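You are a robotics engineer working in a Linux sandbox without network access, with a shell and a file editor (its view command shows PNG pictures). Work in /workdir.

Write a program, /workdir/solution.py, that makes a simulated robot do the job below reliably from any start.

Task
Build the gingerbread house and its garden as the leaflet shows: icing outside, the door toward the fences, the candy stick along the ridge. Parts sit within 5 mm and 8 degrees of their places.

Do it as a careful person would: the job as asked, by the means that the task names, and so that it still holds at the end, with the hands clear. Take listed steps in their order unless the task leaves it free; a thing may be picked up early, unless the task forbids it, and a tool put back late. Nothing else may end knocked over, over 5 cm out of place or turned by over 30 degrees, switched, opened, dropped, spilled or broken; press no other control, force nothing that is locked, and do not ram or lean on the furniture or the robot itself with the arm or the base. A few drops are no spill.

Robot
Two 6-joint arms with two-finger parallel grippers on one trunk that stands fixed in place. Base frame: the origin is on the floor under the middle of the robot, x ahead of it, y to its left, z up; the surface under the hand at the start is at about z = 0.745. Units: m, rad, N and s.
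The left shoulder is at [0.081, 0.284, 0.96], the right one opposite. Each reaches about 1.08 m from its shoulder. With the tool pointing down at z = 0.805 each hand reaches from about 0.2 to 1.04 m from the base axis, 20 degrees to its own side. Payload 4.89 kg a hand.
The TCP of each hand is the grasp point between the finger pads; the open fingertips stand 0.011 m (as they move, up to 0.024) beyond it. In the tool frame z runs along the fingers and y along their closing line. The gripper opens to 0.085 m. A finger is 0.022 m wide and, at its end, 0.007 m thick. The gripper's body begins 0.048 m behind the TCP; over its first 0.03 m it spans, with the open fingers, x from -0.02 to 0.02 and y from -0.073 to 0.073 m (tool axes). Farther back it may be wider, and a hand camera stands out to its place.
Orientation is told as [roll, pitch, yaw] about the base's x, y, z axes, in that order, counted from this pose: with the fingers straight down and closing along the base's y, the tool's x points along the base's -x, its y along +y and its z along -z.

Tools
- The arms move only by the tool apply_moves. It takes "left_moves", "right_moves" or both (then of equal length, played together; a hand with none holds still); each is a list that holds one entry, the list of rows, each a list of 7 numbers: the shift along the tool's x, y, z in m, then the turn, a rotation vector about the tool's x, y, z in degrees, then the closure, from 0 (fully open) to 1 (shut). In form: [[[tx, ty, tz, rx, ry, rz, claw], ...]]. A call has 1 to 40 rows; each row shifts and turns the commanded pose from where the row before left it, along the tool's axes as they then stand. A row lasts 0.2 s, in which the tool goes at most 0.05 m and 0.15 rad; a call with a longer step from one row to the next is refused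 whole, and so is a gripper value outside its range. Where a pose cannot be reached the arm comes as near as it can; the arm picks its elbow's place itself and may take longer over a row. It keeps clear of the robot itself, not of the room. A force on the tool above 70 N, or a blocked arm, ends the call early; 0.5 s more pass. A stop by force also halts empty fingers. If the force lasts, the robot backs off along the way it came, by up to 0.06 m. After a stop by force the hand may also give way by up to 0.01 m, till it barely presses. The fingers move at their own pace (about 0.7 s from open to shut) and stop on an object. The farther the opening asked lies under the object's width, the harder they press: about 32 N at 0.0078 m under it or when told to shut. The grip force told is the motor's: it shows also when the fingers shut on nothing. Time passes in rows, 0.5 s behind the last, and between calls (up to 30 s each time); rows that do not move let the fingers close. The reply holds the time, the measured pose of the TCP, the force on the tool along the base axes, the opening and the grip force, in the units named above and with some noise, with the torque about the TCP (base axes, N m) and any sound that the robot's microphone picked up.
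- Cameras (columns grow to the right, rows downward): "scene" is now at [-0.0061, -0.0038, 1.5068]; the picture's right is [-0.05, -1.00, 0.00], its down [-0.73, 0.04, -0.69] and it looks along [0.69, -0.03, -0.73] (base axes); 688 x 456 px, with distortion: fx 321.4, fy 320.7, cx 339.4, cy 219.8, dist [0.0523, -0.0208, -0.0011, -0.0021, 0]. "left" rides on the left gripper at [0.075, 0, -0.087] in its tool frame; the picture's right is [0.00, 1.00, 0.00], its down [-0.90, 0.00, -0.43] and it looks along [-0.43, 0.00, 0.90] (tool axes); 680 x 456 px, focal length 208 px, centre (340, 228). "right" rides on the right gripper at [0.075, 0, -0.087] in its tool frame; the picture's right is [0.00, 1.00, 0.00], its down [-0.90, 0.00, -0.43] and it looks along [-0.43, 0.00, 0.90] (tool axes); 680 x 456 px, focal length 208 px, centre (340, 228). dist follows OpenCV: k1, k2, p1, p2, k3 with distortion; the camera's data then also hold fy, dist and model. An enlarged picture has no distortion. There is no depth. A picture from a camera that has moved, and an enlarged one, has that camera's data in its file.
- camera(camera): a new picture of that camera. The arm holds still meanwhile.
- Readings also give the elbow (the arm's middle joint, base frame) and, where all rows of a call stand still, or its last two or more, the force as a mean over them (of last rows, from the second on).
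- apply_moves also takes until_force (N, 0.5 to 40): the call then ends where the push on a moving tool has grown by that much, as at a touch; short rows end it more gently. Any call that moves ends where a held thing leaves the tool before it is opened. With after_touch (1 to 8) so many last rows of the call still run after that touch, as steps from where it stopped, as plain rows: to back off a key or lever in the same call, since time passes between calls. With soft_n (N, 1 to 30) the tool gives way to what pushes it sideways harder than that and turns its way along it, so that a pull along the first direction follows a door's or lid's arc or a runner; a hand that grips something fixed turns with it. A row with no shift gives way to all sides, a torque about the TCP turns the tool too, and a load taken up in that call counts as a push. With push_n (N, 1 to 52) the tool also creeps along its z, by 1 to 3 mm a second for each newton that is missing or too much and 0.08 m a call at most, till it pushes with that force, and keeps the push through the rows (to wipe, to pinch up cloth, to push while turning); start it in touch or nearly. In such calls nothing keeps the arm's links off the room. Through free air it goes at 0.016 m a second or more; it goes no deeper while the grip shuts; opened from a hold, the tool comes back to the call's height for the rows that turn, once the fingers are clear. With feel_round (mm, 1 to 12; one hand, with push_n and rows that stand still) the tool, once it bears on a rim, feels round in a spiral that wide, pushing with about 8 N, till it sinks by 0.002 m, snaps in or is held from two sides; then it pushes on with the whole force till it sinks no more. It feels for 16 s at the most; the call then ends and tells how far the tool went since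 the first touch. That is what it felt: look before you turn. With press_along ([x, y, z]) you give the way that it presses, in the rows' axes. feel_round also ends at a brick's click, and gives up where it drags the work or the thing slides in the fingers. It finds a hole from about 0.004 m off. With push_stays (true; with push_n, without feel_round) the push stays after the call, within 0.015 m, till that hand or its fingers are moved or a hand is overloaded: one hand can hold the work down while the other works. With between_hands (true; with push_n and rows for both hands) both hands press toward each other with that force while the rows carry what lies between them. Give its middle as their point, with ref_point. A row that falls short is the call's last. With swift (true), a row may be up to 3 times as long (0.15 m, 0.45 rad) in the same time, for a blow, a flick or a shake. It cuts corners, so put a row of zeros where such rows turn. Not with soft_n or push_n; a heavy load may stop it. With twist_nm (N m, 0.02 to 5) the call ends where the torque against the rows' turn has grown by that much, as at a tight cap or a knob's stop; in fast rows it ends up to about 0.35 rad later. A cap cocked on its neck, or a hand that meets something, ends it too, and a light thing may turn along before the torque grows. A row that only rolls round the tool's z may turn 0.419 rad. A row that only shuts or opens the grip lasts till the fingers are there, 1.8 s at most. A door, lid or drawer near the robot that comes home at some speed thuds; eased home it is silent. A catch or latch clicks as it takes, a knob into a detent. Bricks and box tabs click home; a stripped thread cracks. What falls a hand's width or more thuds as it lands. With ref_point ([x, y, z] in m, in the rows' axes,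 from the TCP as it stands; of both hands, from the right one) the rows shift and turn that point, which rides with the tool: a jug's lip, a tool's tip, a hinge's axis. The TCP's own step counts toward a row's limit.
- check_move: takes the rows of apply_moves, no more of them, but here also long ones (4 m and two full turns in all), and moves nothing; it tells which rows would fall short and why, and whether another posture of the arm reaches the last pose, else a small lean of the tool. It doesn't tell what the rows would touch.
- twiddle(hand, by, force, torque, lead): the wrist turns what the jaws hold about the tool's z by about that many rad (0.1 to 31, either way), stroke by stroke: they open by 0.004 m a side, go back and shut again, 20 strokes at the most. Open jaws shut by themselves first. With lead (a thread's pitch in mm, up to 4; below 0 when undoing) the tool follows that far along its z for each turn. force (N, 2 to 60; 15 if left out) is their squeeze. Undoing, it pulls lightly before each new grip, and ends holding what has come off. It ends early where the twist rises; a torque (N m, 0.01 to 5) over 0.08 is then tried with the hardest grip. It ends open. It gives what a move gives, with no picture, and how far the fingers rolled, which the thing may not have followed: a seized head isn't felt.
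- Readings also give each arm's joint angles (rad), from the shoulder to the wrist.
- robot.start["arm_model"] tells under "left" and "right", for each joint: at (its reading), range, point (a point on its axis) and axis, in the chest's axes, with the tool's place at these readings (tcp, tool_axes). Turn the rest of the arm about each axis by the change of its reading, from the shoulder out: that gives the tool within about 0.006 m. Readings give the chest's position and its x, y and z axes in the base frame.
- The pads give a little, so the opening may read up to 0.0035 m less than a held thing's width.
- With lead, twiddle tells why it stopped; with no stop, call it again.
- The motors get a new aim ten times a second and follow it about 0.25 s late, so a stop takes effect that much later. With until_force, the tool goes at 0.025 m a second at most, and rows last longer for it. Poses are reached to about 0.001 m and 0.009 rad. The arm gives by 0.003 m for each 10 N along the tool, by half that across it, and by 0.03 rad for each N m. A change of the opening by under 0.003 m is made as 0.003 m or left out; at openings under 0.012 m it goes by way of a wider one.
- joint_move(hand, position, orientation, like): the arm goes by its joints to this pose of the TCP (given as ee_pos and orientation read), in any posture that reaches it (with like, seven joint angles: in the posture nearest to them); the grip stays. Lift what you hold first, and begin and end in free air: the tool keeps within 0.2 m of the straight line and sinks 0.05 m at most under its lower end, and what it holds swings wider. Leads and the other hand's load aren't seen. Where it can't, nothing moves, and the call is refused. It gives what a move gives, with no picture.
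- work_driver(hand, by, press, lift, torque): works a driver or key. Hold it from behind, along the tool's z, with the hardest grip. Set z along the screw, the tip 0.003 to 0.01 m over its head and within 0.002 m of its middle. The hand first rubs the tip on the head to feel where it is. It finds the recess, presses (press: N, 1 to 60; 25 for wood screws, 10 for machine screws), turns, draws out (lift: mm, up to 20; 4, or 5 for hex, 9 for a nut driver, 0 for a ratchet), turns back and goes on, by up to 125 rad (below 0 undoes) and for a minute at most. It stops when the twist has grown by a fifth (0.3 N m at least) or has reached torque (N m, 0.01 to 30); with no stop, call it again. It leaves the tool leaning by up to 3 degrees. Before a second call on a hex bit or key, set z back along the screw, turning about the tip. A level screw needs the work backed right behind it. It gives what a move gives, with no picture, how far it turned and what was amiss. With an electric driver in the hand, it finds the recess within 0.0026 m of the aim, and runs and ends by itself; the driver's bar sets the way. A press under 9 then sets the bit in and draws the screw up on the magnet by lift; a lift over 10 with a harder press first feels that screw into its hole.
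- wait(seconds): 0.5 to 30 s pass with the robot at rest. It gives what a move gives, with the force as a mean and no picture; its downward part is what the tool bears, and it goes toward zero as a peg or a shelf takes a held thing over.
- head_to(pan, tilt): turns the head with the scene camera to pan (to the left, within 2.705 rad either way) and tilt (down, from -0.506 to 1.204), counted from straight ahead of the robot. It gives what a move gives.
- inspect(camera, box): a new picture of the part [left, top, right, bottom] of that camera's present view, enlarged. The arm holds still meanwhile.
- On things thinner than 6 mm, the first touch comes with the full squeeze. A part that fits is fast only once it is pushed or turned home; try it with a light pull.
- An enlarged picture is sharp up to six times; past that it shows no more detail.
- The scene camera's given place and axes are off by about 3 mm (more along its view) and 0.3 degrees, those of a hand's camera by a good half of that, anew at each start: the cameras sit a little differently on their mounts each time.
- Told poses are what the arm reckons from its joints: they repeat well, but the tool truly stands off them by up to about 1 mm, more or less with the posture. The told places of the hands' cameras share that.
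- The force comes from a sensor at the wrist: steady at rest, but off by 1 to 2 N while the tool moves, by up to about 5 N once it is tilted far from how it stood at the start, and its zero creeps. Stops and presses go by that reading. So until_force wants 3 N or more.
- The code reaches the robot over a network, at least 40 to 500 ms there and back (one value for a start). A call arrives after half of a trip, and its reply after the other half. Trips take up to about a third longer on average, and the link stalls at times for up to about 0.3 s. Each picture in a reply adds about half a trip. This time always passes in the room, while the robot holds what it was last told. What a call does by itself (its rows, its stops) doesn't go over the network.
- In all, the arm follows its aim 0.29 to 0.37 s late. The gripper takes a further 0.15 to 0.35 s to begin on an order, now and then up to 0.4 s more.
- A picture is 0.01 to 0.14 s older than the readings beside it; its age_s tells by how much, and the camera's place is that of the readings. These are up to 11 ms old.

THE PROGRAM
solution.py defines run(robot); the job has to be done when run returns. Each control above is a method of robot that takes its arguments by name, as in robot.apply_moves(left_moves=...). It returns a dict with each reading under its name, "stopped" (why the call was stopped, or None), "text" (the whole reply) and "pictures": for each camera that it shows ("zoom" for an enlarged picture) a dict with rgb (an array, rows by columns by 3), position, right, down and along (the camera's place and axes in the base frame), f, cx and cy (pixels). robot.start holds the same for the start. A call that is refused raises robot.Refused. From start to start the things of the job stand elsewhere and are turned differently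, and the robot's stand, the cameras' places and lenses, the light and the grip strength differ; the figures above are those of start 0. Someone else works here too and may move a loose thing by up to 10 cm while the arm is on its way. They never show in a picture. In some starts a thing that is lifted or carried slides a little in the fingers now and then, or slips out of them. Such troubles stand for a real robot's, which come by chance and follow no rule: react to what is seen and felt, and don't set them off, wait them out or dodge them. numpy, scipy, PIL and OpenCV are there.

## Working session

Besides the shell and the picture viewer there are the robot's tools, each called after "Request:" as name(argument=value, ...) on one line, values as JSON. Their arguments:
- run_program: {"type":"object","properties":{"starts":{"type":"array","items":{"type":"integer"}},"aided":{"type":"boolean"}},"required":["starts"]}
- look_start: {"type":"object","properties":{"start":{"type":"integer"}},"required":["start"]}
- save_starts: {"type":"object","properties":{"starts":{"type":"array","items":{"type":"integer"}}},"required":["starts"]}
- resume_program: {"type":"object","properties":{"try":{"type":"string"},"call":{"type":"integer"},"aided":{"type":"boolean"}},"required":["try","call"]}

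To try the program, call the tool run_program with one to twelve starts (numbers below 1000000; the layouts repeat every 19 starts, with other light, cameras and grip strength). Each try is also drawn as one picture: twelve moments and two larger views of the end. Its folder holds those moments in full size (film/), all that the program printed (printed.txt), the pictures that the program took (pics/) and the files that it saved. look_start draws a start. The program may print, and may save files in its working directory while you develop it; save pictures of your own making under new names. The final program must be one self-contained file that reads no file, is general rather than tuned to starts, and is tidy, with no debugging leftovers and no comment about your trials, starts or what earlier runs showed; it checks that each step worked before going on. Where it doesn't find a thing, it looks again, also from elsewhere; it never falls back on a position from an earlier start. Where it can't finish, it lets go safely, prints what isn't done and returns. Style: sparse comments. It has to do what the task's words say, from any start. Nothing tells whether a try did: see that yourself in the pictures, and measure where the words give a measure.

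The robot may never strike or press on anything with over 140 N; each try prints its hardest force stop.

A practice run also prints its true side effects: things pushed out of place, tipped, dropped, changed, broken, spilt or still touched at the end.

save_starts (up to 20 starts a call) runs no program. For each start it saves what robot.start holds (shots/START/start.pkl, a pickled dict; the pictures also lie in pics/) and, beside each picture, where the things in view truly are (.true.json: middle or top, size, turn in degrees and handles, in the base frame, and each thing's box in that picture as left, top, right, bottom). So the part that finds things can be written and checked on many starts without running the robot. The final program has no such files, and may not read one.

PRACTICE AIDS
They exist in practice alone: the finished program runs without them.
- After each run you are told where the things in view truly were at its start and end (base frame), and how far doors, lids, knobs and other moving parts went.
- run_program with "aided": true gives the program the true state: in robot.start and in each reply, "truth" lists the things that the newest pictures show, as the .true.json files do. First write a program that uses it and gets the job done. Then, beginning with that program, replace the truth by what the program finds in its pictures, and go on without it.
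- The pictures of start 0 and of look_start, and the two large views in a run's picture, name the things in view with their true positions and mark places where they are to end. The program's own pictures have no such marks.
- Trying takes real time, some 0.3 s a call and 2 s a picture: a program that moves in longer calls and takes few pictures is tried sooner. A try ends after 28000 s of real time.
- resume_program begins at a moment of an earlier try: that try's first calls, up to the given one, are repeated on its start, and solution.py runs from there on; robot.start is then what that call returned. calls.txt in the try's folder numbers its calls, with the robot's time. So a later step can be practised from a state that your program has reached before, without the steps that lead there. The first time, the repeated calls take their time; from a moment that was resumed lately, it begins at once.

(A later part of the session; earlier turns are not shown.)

View /workdir/runs/011_start5/film.png

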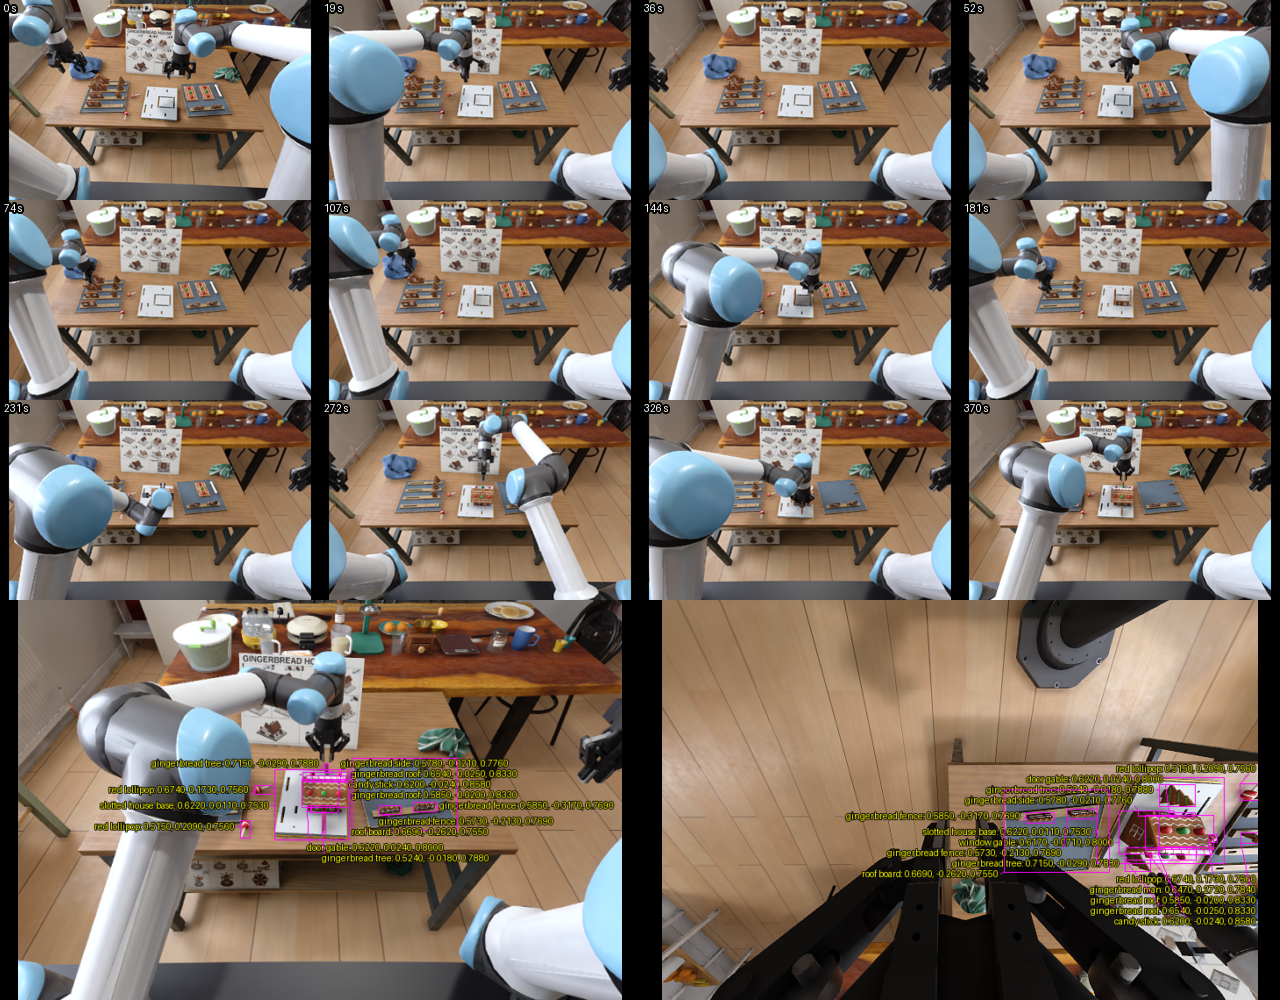

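```bash
cd /workdir; ls; ls dev dev/src; wc -l dev/src/*.py dev/devlib.py; cat dev/mk.sh; cat dev/src/a_math.py dev/src/b_shapes.py
```

```text
dev
pics
runs
shots
solution.py
start0
v
dev:
boards.pkl
devlib.py
ex3.py
ex4.py
ex_lib.py
exbase.py
geo.py
mk.sh
mont.py
src
t.py
t2.py
t3.py
t4.py
t5.py
t6.py
t7.py
t8.py
world0.pkl
world1.pkl
world10.pkl
world11.pkl
world2.pkl
world3.pkl
world4.pkl
world5.pkl
world6.pkl
world7.pkl
world8.pkl
world9.pkl

dev/src:
a_math.py
b_shapes.py
c_vision.py
d_arm.py
e_world.py
f_plan.py
g_build.py
   76 dev/src/a_math.py
  220 dev/src/b_shapes.py
  310 dev/src/c_vision.py
  133 dev/src/d_arm.py
  196 dev/src/e_world.py
  176 dev/src/f_plan.py
  205 dev/src/g_build.py
   38 dev/devlib.py
 1354 total
cd /workdir; cat dev/src/*.py dev/devlib.py $1 > solution.py; python3 -c "import solution"
"""Builds the gingerbread house and its garden in the order of the leaflet."""
from functools import cached_property, lru_cache

import cv2
import numpy as np
from scipy.ndimage import maximum_filter1d
from scipy.spatial import Delaunay
from scipy.spatial.transform import Rotation

MM = 1e-3
DEG = np.pi / 180
X, Y, Z = np.eye(3)
DOWN = np.diag([-1.0, 1.0, -1.0, 1.0])


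# ---------------------------------------------------------------- poses

def frame(R=np.eye(3), p=(0, 0, 0)):
    T = np.eye(4)
    T[:3, :3], T[:3, 3] = R, p
    return T


def shift(x, y=None, z=None):
    return frame(p=x if y is None else (x, y, z))


def turn(axis, angle=1.0):
    return frame(Rotation.from_rotvec(np.asarray(axis, float) * angle).as_matrix())


def inv(T):
    return frame(T[:3, :3].T, -T[:3, :3].T @ T[:3, 3])


def carry(T, points):
    return points @ T[:3, :3].T + T[:3, 3]


def to_pose(twist):
    return shift(twist[:3]) @ turn(twist[3:])


def to_twist(T):
    return np.r_[T[:3, 3], Rotation.from_matrix(T[:3, :3]).as_rotvec()]


def gap(A, B):
    """Distance and angle between two poses."""
    d = to_twist(inv(A) @ B)
    return np.linalg.norm(d[:3]), np.linalg.norm(d[3:])


def unit(v):
    return v / (np.linalg.norm(v, axis=-1, keepdims=True) + 1e-12)


def wrap(angle):
    return (angle + np.pi) % (2 * np.pi) - np.pi


def yaw_of(T):
    return np.arctan2(T[1, 0], T[0, 0])


def swing(a, b):
    """Rotation vector of the shortest turn from direction a to direction b."""
    axis = np.cross(a, b)
    return unit(axis) * np.arctan2(np.linalg.norm(axis), a @ b)


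def line(A, B, step, angle_step=0.14):
    """Poses along the straight way from A (left out) to B."""
    d = to_twist(inv(A) @ B)
    n = int(np.ceil(max(np.linalg.norm(d[:3]) / step, np.linalg.norm(d[3:]) / angle_step, 1e-6)))
    return [A @ to_pose(d * k / n) for k in range(1, n + 1)]


# ---------------------------------------------------------------- the kit (sizes in mm)

def at(x, y, z=0, yaw=0):
    return shift(x * MM, y * MM, z * MM) @ turn(Z, yaw * DEG)


def normal_of(face):
    return unit(np.cross(face - face[0], np.roll(face, -1, 0) - face[0]).sum(0))


def prism(outline, y0, y1):
    """Faces of an anticlockwise outline in x and z, drawn out along y."""
    front, back = (np.array([(x, y, z) for x, z in outline]) * MM for y in (y0, y1))
    rim = [np.array([front[i], front[i - 1], back[i - 1], back[i]]) for i in range(len(front))]
    return [front, back[::-1]] + rim


def block(x0, x1, y0, y1, z0, z1):
    return prism([(x0, z0), (x1, z0), (x1, z1), (x0, z1)], y0, y1)


def box(x0, x1, y0, y1, z0, z1):
    """Pose and half sizes."""
    return at((x0 + x1) / 2, (y0 + y1) / 2, (z0 + z1) / 2), np.array([x1 - x0, y1 - y0, z1 - z0]) * MM / 2


def box_gap(points, boxes):
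    """The least distance from the points to the boxes."""
    gaps = [np.linalg.norm(np.maximum(abs(carry(inv(place), points)) - half, 0), axis=1).min(initial=1)
            for place, half in boxes]
    return min(gaps)


def lathe(profile, place=np.eye(4), n=20):
    """Faces of a profile of (radius, z), listed upward, turned about z."""
    a = np.arange(n) * 2 * np.pi / n
    rings = [carry(place, np.c_[r * np.cos(a), r * np.sin(a), np.full(n, z)] * MM) for r, z in profile]
    walls = [np.array([lo[i - 1], lo[i], hi[i], hi[i - 1]])
             for lo, hi in zip(rings, rings[1:]) for i in range(n)]
    return [rings[0][::-1], rings[-1]] + walls


def mirrored(half):
    return half + [(-x, z) for x, z in half[::-1] if x]


def triangles(face):
    if len(face) == 4:
        return face[[[0, 1, 2], [0, 2, 3]]]
    flat = np.delete(face, np.argmax(abs(normal_of(face))), 1).astype(np.float32) / MM
    keep = [t for t in Delaunay(flat).simplices
            if cv2.pointPolygonTest(flat, tuple(map(float, flat[t].mean(0))), False) > 0]
    return face[np.array(keep)]


def outline_marks(x0, x1, y0, y1, z, inward, colour):
    """Edges of a level rectangle whose inside (inward = 1) or outside (-1) has the colour."""
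    c = np.array([(x0, y0, z), (x1, y0, z), (x1, y1, z), (x0, y1, z)]) * MM
    return [(c[i - 1], c[i], Z, Z, inward * np.cross(Z, unit(c[i] - c[i - 1])), TONES[colour], (1, 0, 0))
            for i in range(4)]


class Shape:
    """Triangles that hide, edges that are fitted to pictures, and points on the surface."""

    def __init__(self, pieces, marks=(), fillet=0.0):
        edges, tris = list(marks), []
        for faces, colour in pieces:
            seen = {}
            for face in faces:
                n = normal_of(face)
                tris += [(t, n, colour or "") for t in triangles(face)]
                for a, b in zip(face, np.roll(face, -1, 0)):
                    key = frozenset((tuple(a.round(6)), tuple(b.round(6))))
                    if key in seen and colour:
                        m = seen[key]
                        radius = fillet if np.cross(n, m) @ unit(b - a) > 0.3 else 0.0
                        edges.append((a, b, n, m, -(n + m), TONES[colour], (0, n @ m < 0.75, radius)))
                    seen[key] = n
        self.tris, self.facing, self.colours = (np.array(column) for column in zip(*tris))
        self.edges = np.array(edges, float).reshape(-1, 7, 3)
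        self.corners = np.unique(self.tris.reshape(-1, 3).round(6), axis=0)
        self.middle = (self.corners.min(0) + self.corners.max(0)) / 2
        self.half = self.corners.max(0) - self.middle
        self.radius = np.linalg.norm(self.corners - self.middle, axis=1).max()

    @cached_property
    def surface(self):
        """Points about 2.5 mm apart, and the triangle of each."""
        found = []
        for a, b, c in self.tris:
            n = int(max(np.linalg.norm([a - b, b - c, c - a], axis=1)) / (2 * MM)) + 1
            u, v = np.array(np.triu_indices(n + 1))[:, :, None] / n
            found.append(a + u * (b - a) + (1 - v) * (c - a))
        owner = np.repeat(np.arange(len(found)), [len(points) for points in found])
        found = np.vstack(found)
        keep = np.unique((found / (2.5 * MM)).round() @ (1, 1e3, 1e6), return_index=True)[1]
        return found[keep], owner[keep]


def boxy(boxes, marks=(), colour=None):
    shape = Shape([([carry(place, face) for face in block(*np.outer(half / MM, (-1, 1)).ravel())], colour)
                   for place, half in boxes], marks)
    shape.boxes = boxes
    return shape


# Directions in (r, g, b) in which each colour stands out from what is around it.
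TONES = {"brown": (0.35, 0, -1), "white": (0, 0, 1), "tan": (1, 0, 0), "red": (0.6, -1, 0), "green": (-1, 1, -0.3)}

TABLE, FLOOR = 0.745, 0.751
THICK, SLOT_DEPTH, BOARD = 7 * MM, 10 * MM, 6 * MM
HEAD_AT, HEAD_RADIUS = 46 * MM, 10.5 * MM
HEAD = [(4.2, -11.5), (7.6, -10), (9.6, -7.8), (10.5, -5)]
HEAD = [(r, 46 + z) for r, z in [(1, -12)] + HEAD + [(r, -z) for r, z in HEAD[::-1]] + [(1, 12)]]
GUMDROP = [(8, 7), (7.7, 14), (7.1, 18.5), (6, 20.4), (4.5, 21)]
MAN_HEAD = [(10.5 * np.cos(a), 56.5 + 10.5 * np.sin(a)) for a in np.arange(-54, 90, 18) * DEG]
OUTLINES = {
    "gable": [(45, 0), (45, 45.4), (51.7, 38.7), (64.5, 51.5), (59.5, 56.5), (53, 50), (0, 103)],
    "side": [(39, 0), (39, 55)],
    "tree": [(10, 0), (10, 17), (25, 17), (14, 37), (20, 37), (10, 55), (14, 55), (0, 78)],
    "man": [(14, 0), (14, 18), (9, 34), (21, 36), (23, 41), (21, 45), (5.5, 46)] + MAN_HEAD + [(0, 67)],
    "fence": [(30, 0), (30, 30), (22.5, 37), (15, 30), (7.5, 37), (0, 30)],
}
SHAPES = {kind: Shape([(prism(mirrored(half), -3.5, 3.5), "brown")], fillet=0.7 * MM)
          for kind, half in OUTLINES.items()}
SHAPES["roof"] = Shape([(block(-36.5, 36.5, -65, 65, 0, 7), "brown")]
                       + [(lathe(GUMDROP, shift(0, y * MM, 0), 14), colour)
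                          for y, colour in ((-42, "red"), (0, "green"), (42, "red"))], fillet=0.7 * MM)
SHAPES["candy"] = Shape([(lathe([(6, -55), (6, 55)], turn(X, np.pi / 2)), "white")])
SHAPES["lollipop"] = Shape([(lathe([(2.5, 0), (2.5, 35)]), "white"), (lathe(HEAD), "red")])


def roof_place(side):
    return at(0, 35, 103, 90 - 90 * side) @ turn(Y, 45 * DEG) @ at(38, 0)


# The leaflet's steps: kind, marking, place on the base. Icing is on a part's -y face, and
# the base's -y side is the one with the fences. All boards have z = 0 at their slots' floor.
STEPS = [
    [("gable", "door", at(0, -12.5)), ("gable", "window", at(0, 82.5, 0, 180))],
    [("side", None, at(41.5, 35, 0, 90)), ("side", None, at(-41.5, 35, 0, -90))],
    [("roof", None, roof_place(1)), ("roof", None, roof_place(-1))],
    [("candy", None, at(0, 35, 111))],
    [("tree", None, at(96, 35)), ("tree", None, at(-96, 35))],
    [("man", None, at(42, -50)), ("lollipop", None, at(105, -50)), ("lollipop", None, at(-105, -50))],
    [("fence", None, at(62, -87)), ("fence", None, at(-62, -87))],
]
SLOTS = {
    "base": [(kind, place) for step in STEPS for kind, _, place in step],
    "rack": [("gable", at(-50, 100)), ("gable", at(-50, 35)), ("side", at(-50, -30)), ("side", at(-50, -95)),
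             ("tree", at(85, 100)), ("tree", at(85, 35)), ("man", at(85, -30)),
             ("lollipop", at(40, -95)), ("lollipop", at(100, -95))],
    "tray": [("fence", at(-60, -90)), ("fence", at(45, -90)), ("candy", at(103, 45, 14))],
}
RAILS = {"rack": [(-109.5, 118, y - 12, y + 12) for y in (-95, -30, 35, 100)], "tray": [(-110, 95, -102, -78)]}


def slot_marks(slots, colour):
    marks = []
    for kind, place in slots:
        if kind in OUTLINES or kind == "lollipop":
            half = (OUTLINES[kind][0][0] + 0.5, 3.8) if kind in OUTLINES else (2.75, 2.75)
            w, d = abs(place[:2, :2] @ half)
            x, y = place[:2, 3] / MM
            marks += outline_marks(x - w, x + w, y - d, y + d, 10, -1, colour)
    return marks


def tray_shape(name, extras):
    rails, slots = RAILS[name], SLOTS[name]
    rims = [(-130, 130, -135, -131), (-130, 130, 131, 135), (-130, -126, -131, 131), (126, 130, -131, 131)]
    boxes = [(-130, 130, -135, 135, -6, 0)] + [(*r, 0, 3) for r in rims] + [(*r, 0, 10) for r in rails] + extras
    marks = outline_marks(-126, 126, -131, 131, 3, -1, "tan") + slot_marks(slots, "tan")
    for rail in rails:
        marks += outline_marks(*rail, 10, 1, "tan")
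    return boxy([box(*sides) for sides in boxes], marks)


SHAPES["base"] = boxy([box(-126.4, 126.4, -101.3, 101.3, 0, 10), box(-130, 130, -105, 105, -6, 0)],
                      outline_marks(-126.4, 126.4, -101.3, 101.3, 10, 1, "white") + slot_marks(SLOTS["base"], "white"))
SHAPES["rack"] = tray_shape("rack", [])
SHAPES["tray"] = tray_shape("tray", [(x, x + 6, y - 5, y + 5, 0, 14) for x in (90.5, 109.5) for y in (4, 86)])
SHAPES["leaflet"] = boxy([(at(0, 0, -6) @ turn(X, 60 * DEG) @ at(0, 148.5), np.array([210, 148.5, 1]) * MM)], (), "white")


# ---------------------------------------------------------------- the gripper (tool axes)

def fingertip(width):
    """How far the fingertips stand beyond the TCP at an opening."""
    return np.sqrt(0.057 ** 2 - (width / 2 - 0.0058) ** 2) - 0.0327


def gripper_boxes(width):
    """Poses and half sizes of the boxes that make up the gripper, its camera last."""
    h, tip = width / 2 / MM, fingertip(width) / MM
    bars = [((h + 3.75, tip), (h + 3.75, tip - 38), 7.5, 11),
            ((h + 10, tip - 6.5), (h + 10, tip - 46), 6, 7.5),
            ((h + 5, tip - 48), (h + 29.5, tip - 49), 13, 13.5),
            ((h + 9, tip - 37), (13, -83), 13, 19.5),
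            ((h + 24, tip - 48), (58 + 0.15 * h, -66 - 0.55 * h), 13, 13.5),
            ((25, -92), (62, -68 - 0.5 * h), 20, 12),
            ((15, -49), (15, -105), 50, 19),
            ((18, -102), (18, -200), 40, 38)]
    boxes = []
    for a, b, thickness, half_x in bars:
        a, b = np.array([0, *a]) * MM, np.array([0, *b]) * MM
        along = unit(b - a)
        place = frame(np.c_[X, np.cross(along, X), along], (a + b) / 2)
        half = np.array([half_x * MM, thickness / 2 * MM, np.linalg.norm(b - a) / 2])
        boxes += [(place, half), (turn(Z, np.pi) @ place, half)]
    return boxes + [(shift(0.055, 0, -0.116), np.array([0.025, 0.008, 0.011])),
                    (shift(0.081, 0, -0.0996) @ turn(Y, -25.5 * DEG), np.array([0.016, 0.016, 0.0135]))]


@lru_cache
def gripper_shape(width, with_camera=True):
    return boxy(gripper_boxes(width)[:None if with_camera else -2])
```

```bash
cd /workdir; cat dev/src/c_vision.py dev/src/d_arm.py
```

```text
# ---------------------------------------------------------------- fitting shapes to pictures

def slack(mm, deg):
    """Expected error of a pose: along and about its three axes."""
    return np.r_[np.broadcast_to(mm, 3) * MM, np.broadcast_to(deg, 3) * DEG]


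class View:
    """One picture, with the parts of the robot that stood in its way."""

    def __init__(self, picture, camera):
        axes = np.array([picture["right"], picture["down"], picture["along"]]).T
        self.told = frame(Rotation.from_matrix(axes).as_matrix(), picture["position"])
        self.camera, self.pose, self.error = camera, self.told @ camera.pose, slack(0.25, 0.04)
        self.f, self.centre = picture["f"], np.array([picture["cx"], picture["cy"]]) - 0.5
        self.rgb = cv2.GaussianBlur(np.asarray(picture["rgb"], np.float32) / camera.cast, (0, 0), 0.8)
        self.size = np.array(self.rgb.shape[1::-1])
        self.hands, self.balls = [], np.zeros((0, 4))

    def project(self, points):
        q = carry(inv(self.pose), points)
        return self.centre + self.f * q[..., :2] / np.maximum(q[..., 2:], 1e-3)

    def rays(self, uv):
        uv = np.asarray(uv, float)
        return unit(np.append((uv - self.centre) / self.f, np.ones_like(uv[..., :1]), -1)) @ self.pose[:3, :3].T

    def at_height(self, uv, z):
        d, eye = self.rays(uv), self.pose[:3, 3]
        return eye + d * (z - eye[2]) / np.minimum(d[..., 2:], -1e-3)

    def shows(self, uv, margin=2):
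        return ((uv > margin) & (uv < self.size - 1 - margin)).all(-1)

    def colours(self, uv):
        grid = np.asarray(uv, np.float32).reshape(len(uv), -1, 2)
        found = cv2.remap(self.rgb, grid, None, cv2.INTER_LINEAR, borderMode=cv2.BORDER_REPLICATE)
        return found.reshape(*uv.shape[:-1], 3)

    def sees(self, points, blockers):
        eye = self.pose[:3, 3]
        seen = self.shows(self.project(points), 3) & ((points - eye) @ self.pose[:3, 2] > 0.02)
        off_line = np.cross(unit(points - eye)[:, None], self.balls[:, :3] - eye)
        seen &= (np.linalg.norm(off_line, axis=2) > self.balls[:, 3]).all(1)
        seen[seen] = ~hidden(eye, points[seen], [*blockers, *self.hands])
        return seen


def has_colour(rgb, colour):
    r, g, b = np.moveaxis(np.log(rgb + 4), -1, 0)
    rg, gb = r - g, g - b
    if colour == "red":
        return (rg > 0.62) & (gb < 0.28)
    if colour == "green":
        return (rg < -0.22) & (gb > 0.18)
    if colour == "brown":
        return (rg > 0.33) & (rg < 0.9) & (gb > 0.3) & (rg + gb > 0.76)
    if colour == "blue":
        return (rg + gb < 0) & (rg > -0.3)
    return (abs(rg) < 0.17) & (abs(gb) < 0.19) & (g > np.log(70))


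class Body:
    """A shape at a pose, with the error that the pose may have about a pivot in its own frame."""

    def __init__(self, shape, pose, error=slack(0, 0), pivot=None):
        self.shape, self.pose, self.error = shape, pose, error
        self.pivot = np.eye(4) if pivot is None else pivot
        self.score, self.count, self.spread = 0.0, 0, error

    @property
    def middle(self):
        return carry(self.pose, self.shape.middle)

    @property
    def corners(self):
        return carry(self.pose, self.shape.corners)


def hidden(eye, points, bodies):
    out = np.zeros(len(points), bool)
    rays = points - eye
    ranges = np.linalg.norm(rays, axis=1)
    for body in bodies:
        middle = body.middle - eye
        near = np.flatnonzero(~out & (np.linalg.norm(np.cross(rays, middle), axis=1) < body.shape.radius * ranges))
        if len(near):
            tris = carry(body.pose, body.shape.tris) - eye
            tris = tris[np.einsum("ij,ij->i", body.shape.facing @ body.pose[:3, :3].T, tris[:, 0]) < -1e-5]
            tris = tris[abs(np.linalg.det(tris)) > 1e-14]
            w = np.einsum("nk,tkj->jnt", rays[near], np.linalg.inv(tris), optimize=True)
            out[near] = ((w.min(0) >= 0) & (w.sum(0) > 1 + 0.8 * MM / ranges[near, None])).any(1)
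    return out


def edge_samples(view, body, blockers, spacing):
    """Points on the body's edges that the view shows, their normals in the picture, and tones."""
    eye = carry(inv(body.pose), view.pose[:3, 3])
    a, b, n1, n2, inward, tone, flags = body.shape.edges.transpose(1, 0, 2)
    sight = unit(eye - (a + b) / 2)
    f1, f2 = (n1 * sight).sum(1), (n2 * sight).sum(1)
    outline = f1 * f2 < 0
    crease = (np.minimum(f1, f2) > 0.12) & (flags[:, :2].any(1))
    ends = np.stack([carry(body.pose, a), carry(body.pose, b)])
    length = np.linalg.norm(np.diff(view.project(ends), axis=0)[0], axis=1)
    ahead = (carry(inv(view.pose), ends)[..., 2] > 0.02).all(0)
    count = np.where((outline | crease) & ahead & (length > 2.5), np.clip(length / spacing, 1, 80).round(), 0)
    e = np.repeat(np.arange(len(a)), count.astype(int))
    t = (np.arange(len(e)) - np.searchsorted(e, e) + 0.5) / count[e]
    local = a[e] + t[:, None] * (b - a)[e]
    keep = view.sees(carry(body.pose, local), blockers)
    e, local = e[keep], local[keep]

    # A rounded edge shows where the line of sight grazes it, or at the middle of its rounding.
    out = unit(n1 + n2)[e]
    graze = unit(np.cross((b - a)[e], eye - local))
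    graze *= np.sign((graze * out).sum(1))[:, None]
    depth = 1 / np.maximum((out * n1[e]).sum(1), 0.5)
    local = local + flags[e, 2:] * (np.where(outline[e, None], graze, out) - out * depth[:, None])

    uv = view.project(carry(body.pose, local))
    along = unit(view.project(carry(body.pose, local + 1e-4 * unit(b - a)[e])) - uv)
    normal = np.c_[-along[:, 1], along[:, 0]]
    side = view.project(carry(body.pose, local + 1e-4 * unit(inward[e]))) - uv
    normal *= np.where((normal * side).sum(1) < 0, -1, 1)[:, None]
    return carry(body.pose, local), uv, normal, tone[e] * (outline[e] | (flags[e, 0] > 0))[:, None]


def edge_strength(view, uv, normal, tone, reach):
    """How strongly the picture changes across each sample's edge, from -reach to reach pixels."""
    steps = np.arange(-reach - 1, reach + 2)[None, :, None]
    along = np.c_[normal[:, 1], -normal[:, 0]][:, None]
    lanes = [view.colours(uv[:, None] + steps * normal[:, None] + k * along) for k in (-1.5, 0, 1.5)]
    profile = sum(lanes) / 3
    change = (profile[:, 2:] - profile[:, :-2]) / 2
    strength = np.linalg.norm(change, axis=2)
    strength -= 0.7 * np.linalg.norm(lanes[2] - lanes[0], axis=2)[:, 1:-1] / 3
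    agree = (unit(change) * unit(tone)[:, None]).sum(2)
    strength *= np.where(tone.any(1)[:, None], np.clip(0.4 + 3 * agree, 0, 1), 1)
    return np.maximum(strength, 0)


def edge_peaks(strength):
    """Offsets and weights (0 to 1) of the local maxima; the weight is 0 where there is none."""
    lo, mid, hi = strength[:, :-2], strength[:, 1:-1], strength[:, 2:]
    curve = np.minimum(lo - 2 * mid + hi, -1e-6)
    offset = np.arange(mid.shape[1]) - mid.shape[1] // 2 + np.clip((lo - hi) / (2 * curve), -0.5, 0.5)
    return offset, ((mid >= lo) & (mid > hi)) * np.clip((mid - 1.5) / (mid + 6), 0, 1)


def pixel_rates(view, points, normal, pivot):
    """Pixels along the normals per unit twist of the points about the pivot."""
    q = carry(inv(view.pose), points)
    g = np.c_[normal, -(normal * q[:, :2]).sum(1) / q[:, 2]] * (view.f / q[:, 2:])
    g = g @ view.pose[:3, :3].T @ pivot[:3, :3]
    return np.c_[g, np.cross(carry(inv(pivot), points), g)]


def moved(pose, pivot, twist):
    return pivot @ to_pose(twist) @ inv(pivot) @ pose


def search(views, body, blockers):
    """The twist within the body's error at which its edges meet the pictures' edges best."""
    tables = []
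    for view in views:
        points, uv, normal, tone = edge_samples(view, body, [body, *blockers], 7)
        if len(uv) > 5:
            pick = np.linspace(0, len(uv) - 1, min(len(uv), 350)).astype(int)
            rates = pixel_rates(view, points[pick], normal[pick], body.pose @ body.pivot) * body.error
            span = np.percentile(np.linalg.norm(rates, axis=1), 80)
            reach = int(np.clip(2.5 * span, 4, 90))
            weights = edge_peaks(edge_strength(view, uv[pick], normal[pick], tone[pick], reach + 1))[1]
            tables.append((rates, np.pad(weights, ((0, 0), (1, 1))), span))
    if not tables:
        return np.zeros(6)
    rng = np.random.default_rng(0)
    tries = rng.normal(size=(4000, 6))
    for scale in (0.3, 0.2, 0.12, 0.07, 0.04):
        score, total = 0, 0
        for rates, weights, span in tables:
            width = max(1, int(round(span * scale)))
            table = sum(maximum_filter1d(weights, 2 * w + 1, axis=1) for w in (width, width // 2))
            table[:, [0, -1]] = table.mean()
            index = np.clip((tries @ rates.T).round().astype(int) + table.shape[1] // 2, 0, table.shape[1] - 1)
            score = score + table[np.arange(len(table)), index].sum(1)
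            total += len(table)
        best = tries[np.argsort(0.004 * (tries ** 2).sum(1) - score / total)[:60]]
        tries = np.vstack([best, np.repeat(best, 25, 0) + scale * rng.normal(size=(1500, 6))])
    return best[0] * body.error


def refine(views, bodies, blockers=(), cameras=(), first=(), widths=(2.5, 1.6, 1.0, 0.8)):
    """Moves the bodies, the views and the cameras' mounts, each within its error, till the edges agree."""
    things = [*bodies, *cameras, *views]
    span = {thing: slice(6 * k, 6 * k + 6) for k, thing in enumerate(things)}
    starts = {thing: thing.pose for thing in things}
    pivots = {**starts, **{body: body.pose @ body.pivot for body in bodies}}
    error = np.concatenate([thing.error for thing in things]) + 1e-9
    x = np.r_[first, np.zeros(len(error) - len(first))]
    info = np.diag(error ** -2)

    def place():
        for thing in things:
            thing.pose = moved(starts[thing], pivots[thing], x[span[thing]])
        for view in views:
            if view.camera in cameras:
                view.pose = view.pose @ to_pose(x[span[view.camera]])

    for width in widths:
        place()
        rows = []
        for view in views:
            for k, body in enumerate(bodies):
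                points, uv, normal, tone = edge_samples(view, body, [*bodies, *blockers], 5)
                if len(uv):
                    rates = np.zeros((len(uv), len(x)))
                    rates[:, span[body]] = pixel_rates(view, points, normal, pivots[body])
                    rates[:, span[view]] = -pixel_rates(view, points, normal, pivots[view])
                    if view.camera in cameras:
                        rates[:, span[view.camera]] = rates[:, span[view]]
                    grain = np.hypot(0.8, 0.2 * MM * view.f / np.linalg.norm(points - view.pose[:3, 3], axis=1))
                    peaks = edge_peaks(edge_strength(view, uv, normal, tone, int(5 * width) + 2))
                    rows.append((rates, *peaks, grain, np.full(len(uv), k)))
        if not rows:
            break
        rates, offset, weight, grain, owner = (np.concatenate(column) for column in zip(*rows))
        step = np.zeros(len(x))
        for _ in range(8):
            miss = (offset - (rates @ step)[:, None]) / grain[:, None]
            match = weight * np.exp(-0.5 * (miss / width) ** 2)
            pick = np.arange(len(match)), match.argmax(1)
            w = match[pick] / (2 * grain) ** 2
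            info = rates.T @ (rates * w[:, None]) + np.diag(error ** -2)
            pull = rates.T @ (w * offset[pick]) - x / error ** 2
            step = error * np.linalg.solve(info * np.outer(error, error), pull * error)
        x += step
        agree = (weight > 0.12) & (abs(miss) < 1.3)
        for k, body in enumerate(bodies):
            body.count = int((owner == k).sum())
            body.score = agree[owner == k].any(1).sum() / max(body.count, 8)
    place()
    spread = error * np.sqrt(np.diag(np.linalg.inv(info * np.outer(error, error))))
    for body in bodies:
        body.spread = spread[span[body]]


def locate(views, body, blockers=()):
    """Fits one body, leaving the views where they are."""
    kept = [(view, view.pose) for view in views]
    refine(views, [body], blockers, first=search(views, body, blockers))
    for view, pose in kept:
        view.pose = pose
    return body


def colour_match(views, body, blockers=()):
    """The share of the body's visible surface that has its colour, averaged over its colours."""
    local, owner = body.shape.surface
    pick = np.random.default_rng(0).permutation(len(local))[:900]
    points, owner = carry(body.pose, local[pick]), owner[pick]
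    facing, colours = body.shape.facing[owner] @ body.pose[:3, :3].T, body.shape.colours[owner]
    hits = {}
    for view in views:
        seen = (facing * unit(view.pose[:3, 3] - points)).sum(1) > 0.25
        seen[seen] = view.sees(points[seen], [body, *blockers])
        for colour in set(colours[seen]):
            rgb = view.colours(view.project(points[seen & (colours == colour)]))
            hits.setdefault(colour, []).extend(has_colour(rgb, colour))
    shares = [np.mean(found) for found in hits.values() if len(found) > 3]
    return np.mean(shares) if shares else 0.0


class Camera:
    """Its pose is the correction from where the camera is told to be to where it is."""

    def __init__(self, robot, name, picture, arms):
        self.robot, self.name, self.arms = robot, name, arms
        self.arm = next((arm for arm in arms if arm.name == name), None)
        self.pose, self.cast = np.eye(4), np.ones(3, np.float32)
        self.error = slack((2, 2, 2.5), 0.2) if self.arm else slack((3, 3, 5), 0.3)
        self.whole = View(picture, self)
        self.mount = inv(self.arm.pose) @ self.whole.told if self.arm else None

    def balance(self, views, base):
        """Scales the colours so that the base's top is the same white for every camera."""
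        top = carry(base.pose, np.mgrid[-0.11:0.11:0.01, -0.09:0.09:0.01, 0.01:0.011].reshape(3, -1).T)
        rgb = np.vstack([view.colours(view.project(top))[view.sees(top, [])] for view in views])
        cast = np.percentile(rgb, 65, axis=0).astype(np.float32) / 215
        self.cast = self.cast * cast
        for view in views:
            view.rgb /= cast

    def look(self, points):
        """An enlarged picture that takes in the points."""
        if self.arm:
            self.whole.pose = self.arm.pose @ self.mount
        size = self.whole.size
        uv = np.clip(self.whole.project(points), 0, size)
        half = np.clip(max(np.ptp(uv, axis=0) / size) * 0.53, 1 / 12, 0.5) * size
        centre = np.clip((uv.min(0) + uv.max(0)) / 2, half, size - half)
        box = [int(round(side)) for side in (*(centre - half), *(centre + half))]
        picture = self.robot.inspect(camera=self.name, box=box)["pictures"]["zoom"]
        view = View(picture, self)
        view.hands = [Body(gripper_shape(round(arm.width / 0.004) * 0.004, arm is not self.arm), arm.pose)
                      for arm in self.arms]
        view.balls = np.vstack([view.balls] + [arm.balls(arm.pose) for arm in self.arms if not self.arm])
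        return view


# ---------------------------------------------------------------- an arm

UPPER_ARM, FOREARM, WRIST_ASIDE, WRIST_LINK, HAND = 0.425, 0.392, 0.134, 0.1, 0.242
STRETCH, SPIN, OPEN = 0.811, 2.98, 0.085


class Trouble(Exception):
    """A step did not go as planned."""


class Arm:
    """A posture is the wrist's place, then its pitch, its sideways bend and its spin."""

    def __init__(self, robot, name):
        self.robot, self.name = robot, name
        self.side = 1 if name == "left" else -1
        self.shoulder = np.array([0.06, 0.42 * self.side, 0.96])
        self.home = shift(0.42, 0.52 * self.side, 1.08) @ DOWN
        self.read(robot.start)
        self.aim, self.opening = self.pose, OPEN
        self.load, self.hold = None, None

    def read(self, reply):
        angles, position = reply[self.name + "_orientation"], reply[self.name + "_ee_pos"]
        self.pose = frame(Rotation.from_euler("xyz", angles).as_matrix(), position) @ DOWN
        self.width = reply[self.name + "_grip_width"]
        self.force = np.array(reply[self.name + "_ft_force"])

    def axes(self, wrist):
        x, y, _ = wrist - self.shoulder
        pan = np.arctan2(y, x) + self.side * np.arcsin(min(WRIST_ASIDE / np.hypot(x, y), 1))
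        return np.array([np.cos(pan), np.sin(pan), 0]), np.array([-np.sin(pan), np.cos(pan), 0])

    def posture(self, T):
        x, z = T[:3, 0], T[:3, 2]
        wrist = T[:3, 3] - HAND * z
        out, across = self.axes(wrist)
        link = unit(np.cross(z, across))
        return np.r_[wrist, np.arctan2(-link[2], link @ out), np.arccos(np.clip(z @ across, -1, 1)),
                     np.arctan2(x @ np.cross(link, z), -x @ link)]

    def pose_of(self, q):
        out, across = self.axes(q[:3])
        link = np.cos(q[3]) * out - np.sin(q[3]) * Z
        z = np.cos(q[4]) * across + np.sin(q[4]) * np.cross(across, link)
        x = np.sin(q[5]) * np.cross(link, z) - np.cos(q[5]) * link
        return frame(np.c_[x, np.cross(z, x), z], q[:3] + HAND * z)

    def span(self, q):
        """From the shoulder to the forearm's end: outward and upward."""
        v = q[:3] - self.shoulder
        return np.array([v @ self.axes(q[:3])[0] - WRIST_LINK * np.cos(q[3]), v[2] + WRIST_LINK * np.sin(q[3])])

    def spare(self, T):
        """Reach to spare at a pose; negative where the arm cannot take it."""
        q = self.posture(T)
        span = self.span(q)
        if abs(q[5]) > SPIN or not 0.3 < q[4] < 2.8 or not -2.0 < q[3] < 1.1 or span[0] < 0.2:
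            return -1.0
        return STRETCH - np.linalg.norm(span)

    def drawn_in(self, q, spare=0.002):
        """The posture, moved toward the shoulder as far as the reach asks."""
        q = q.copy()
        for _ in range(3):
            out, up = self.span(q)
            excess = out - np.sqrt(max((STRETCH - spare) ** 2 - up ** 2, 0.1))
            q[:3] -= max(excess, 0) * unit((q[:3] - self.shoulder) * (1, 1, 0))
        return q

    def balls(self, T):
        """Centres and radii of balls that fill the arm from its elbow to its hand."""
        q = self.posture(T)
        out, across = self.axes(q[:3])
        inward, span = -self.side * across, self.span(q)
        reach = min(np.linalg.norm(span), STRETCH)
        lean = np.arctan2(*span) - np.arccos((UPPER_ARM ** 2 + reach ** 2 - FOREARM ** 2) / (2 * UPPER_ARM * reach))
        elbow = self.shoulder + UPPER_ARM * (np.sin(lean) * out + np.cos(lean) * Z)
        end = self.shoulder + span[0] * out + span[1] * Z
        knee = end + WRIST_ASIDE * inward
        link, z = unit(q[:3] - knee), T[:3, 2]
        links = [(elbow, end, 14), (end - 0.03 * inward, knee, 6), (knee - 0.03 * link, q[:3], 5),
                 (q[:3] - 0.03 * z, q[:3] + 0.08 * z, 5)]
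        centres = np.vstack([np.linspace(a, b, count) for a, b, count in links])
        return np.c_[centres, np.full(len(centres), 0.05)]

    def follow(self, poses, **options):
        """Plays the poses as rows; tells whether a stop ended them early."""
        claw = float(np.clip(1 - self.opening / OPEN, 0, 1))
        for k in range(0, len(poses), 40):
            way = [self.aim] + poses[k:k + 40]
            steps = [to_twist(inv(a) @ b) for a, b in zip(way, way[1:])]
            rows = [[*map(float, d[:3]), *map(float, d[3:] / DEG), claw] for d in steps]
            self.reply = self.robot.apply_moves(**{self.name + "_moves": [rows]}, **options)
            self.read(self.reply)
            log(self, options)  # DEV
            distance, angle = gap(way[-1], self.pose)
            if self.reply["stopped"] or options.get("push_n"):
                self.aim = self.nearest(way)
                return bool(self.reply["stopped"])
            if any("out of reach" in key for key in self.reply) or distance > 0.008 or angle > 0.05:
                self.aim = self.pose
                raise Trouble("the arm fell short")
            self.aim = way[-1]
        return False

    def nearest(self, way):
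        """The commanded pose after a stop: on the way, as far as the tool got."""
        fine = way[:1] + [T for a, b in zip(way, way[1:]) for T in line(a, b, 0.2 * MM, 0.002)]
        best = min(fine, key=lambda T: gap(T, self.pose) @ np.array([1, 0.05]))
        distance, angle = gap(best, self.pose)
        if angle > 0.02:
            return self.pose
        return best if distance < 0.002 else frame(best[:3, :3], self.pose[:3, 3])

    def go(self, T, step=0.04, **options):
        return self.follow(line(self.aim, T, step), **options)

    def grip(self, opening):
        self.opening = opening
        self.follow([self.aim])

    def sweep(self, postures):
        """Poses along straight lines between postures, short enough for rows."""
        poses = []
        for a, b in zip(postures, postures[1:]):
            fine = [self.pose_of(a + (b - a) * t) for t in np.linspace(0, 1, 7)]
            worst = np.max([gap(A, B) for A, B in zip(fine, fine[1:])], axis=0) * 6
            n = int(max(worst / (0.042, 0.13))) + 1
            poses += [self.pose_of(a + (b - a) * k / n) for k in range(1, n + 1)]
        return poses
```

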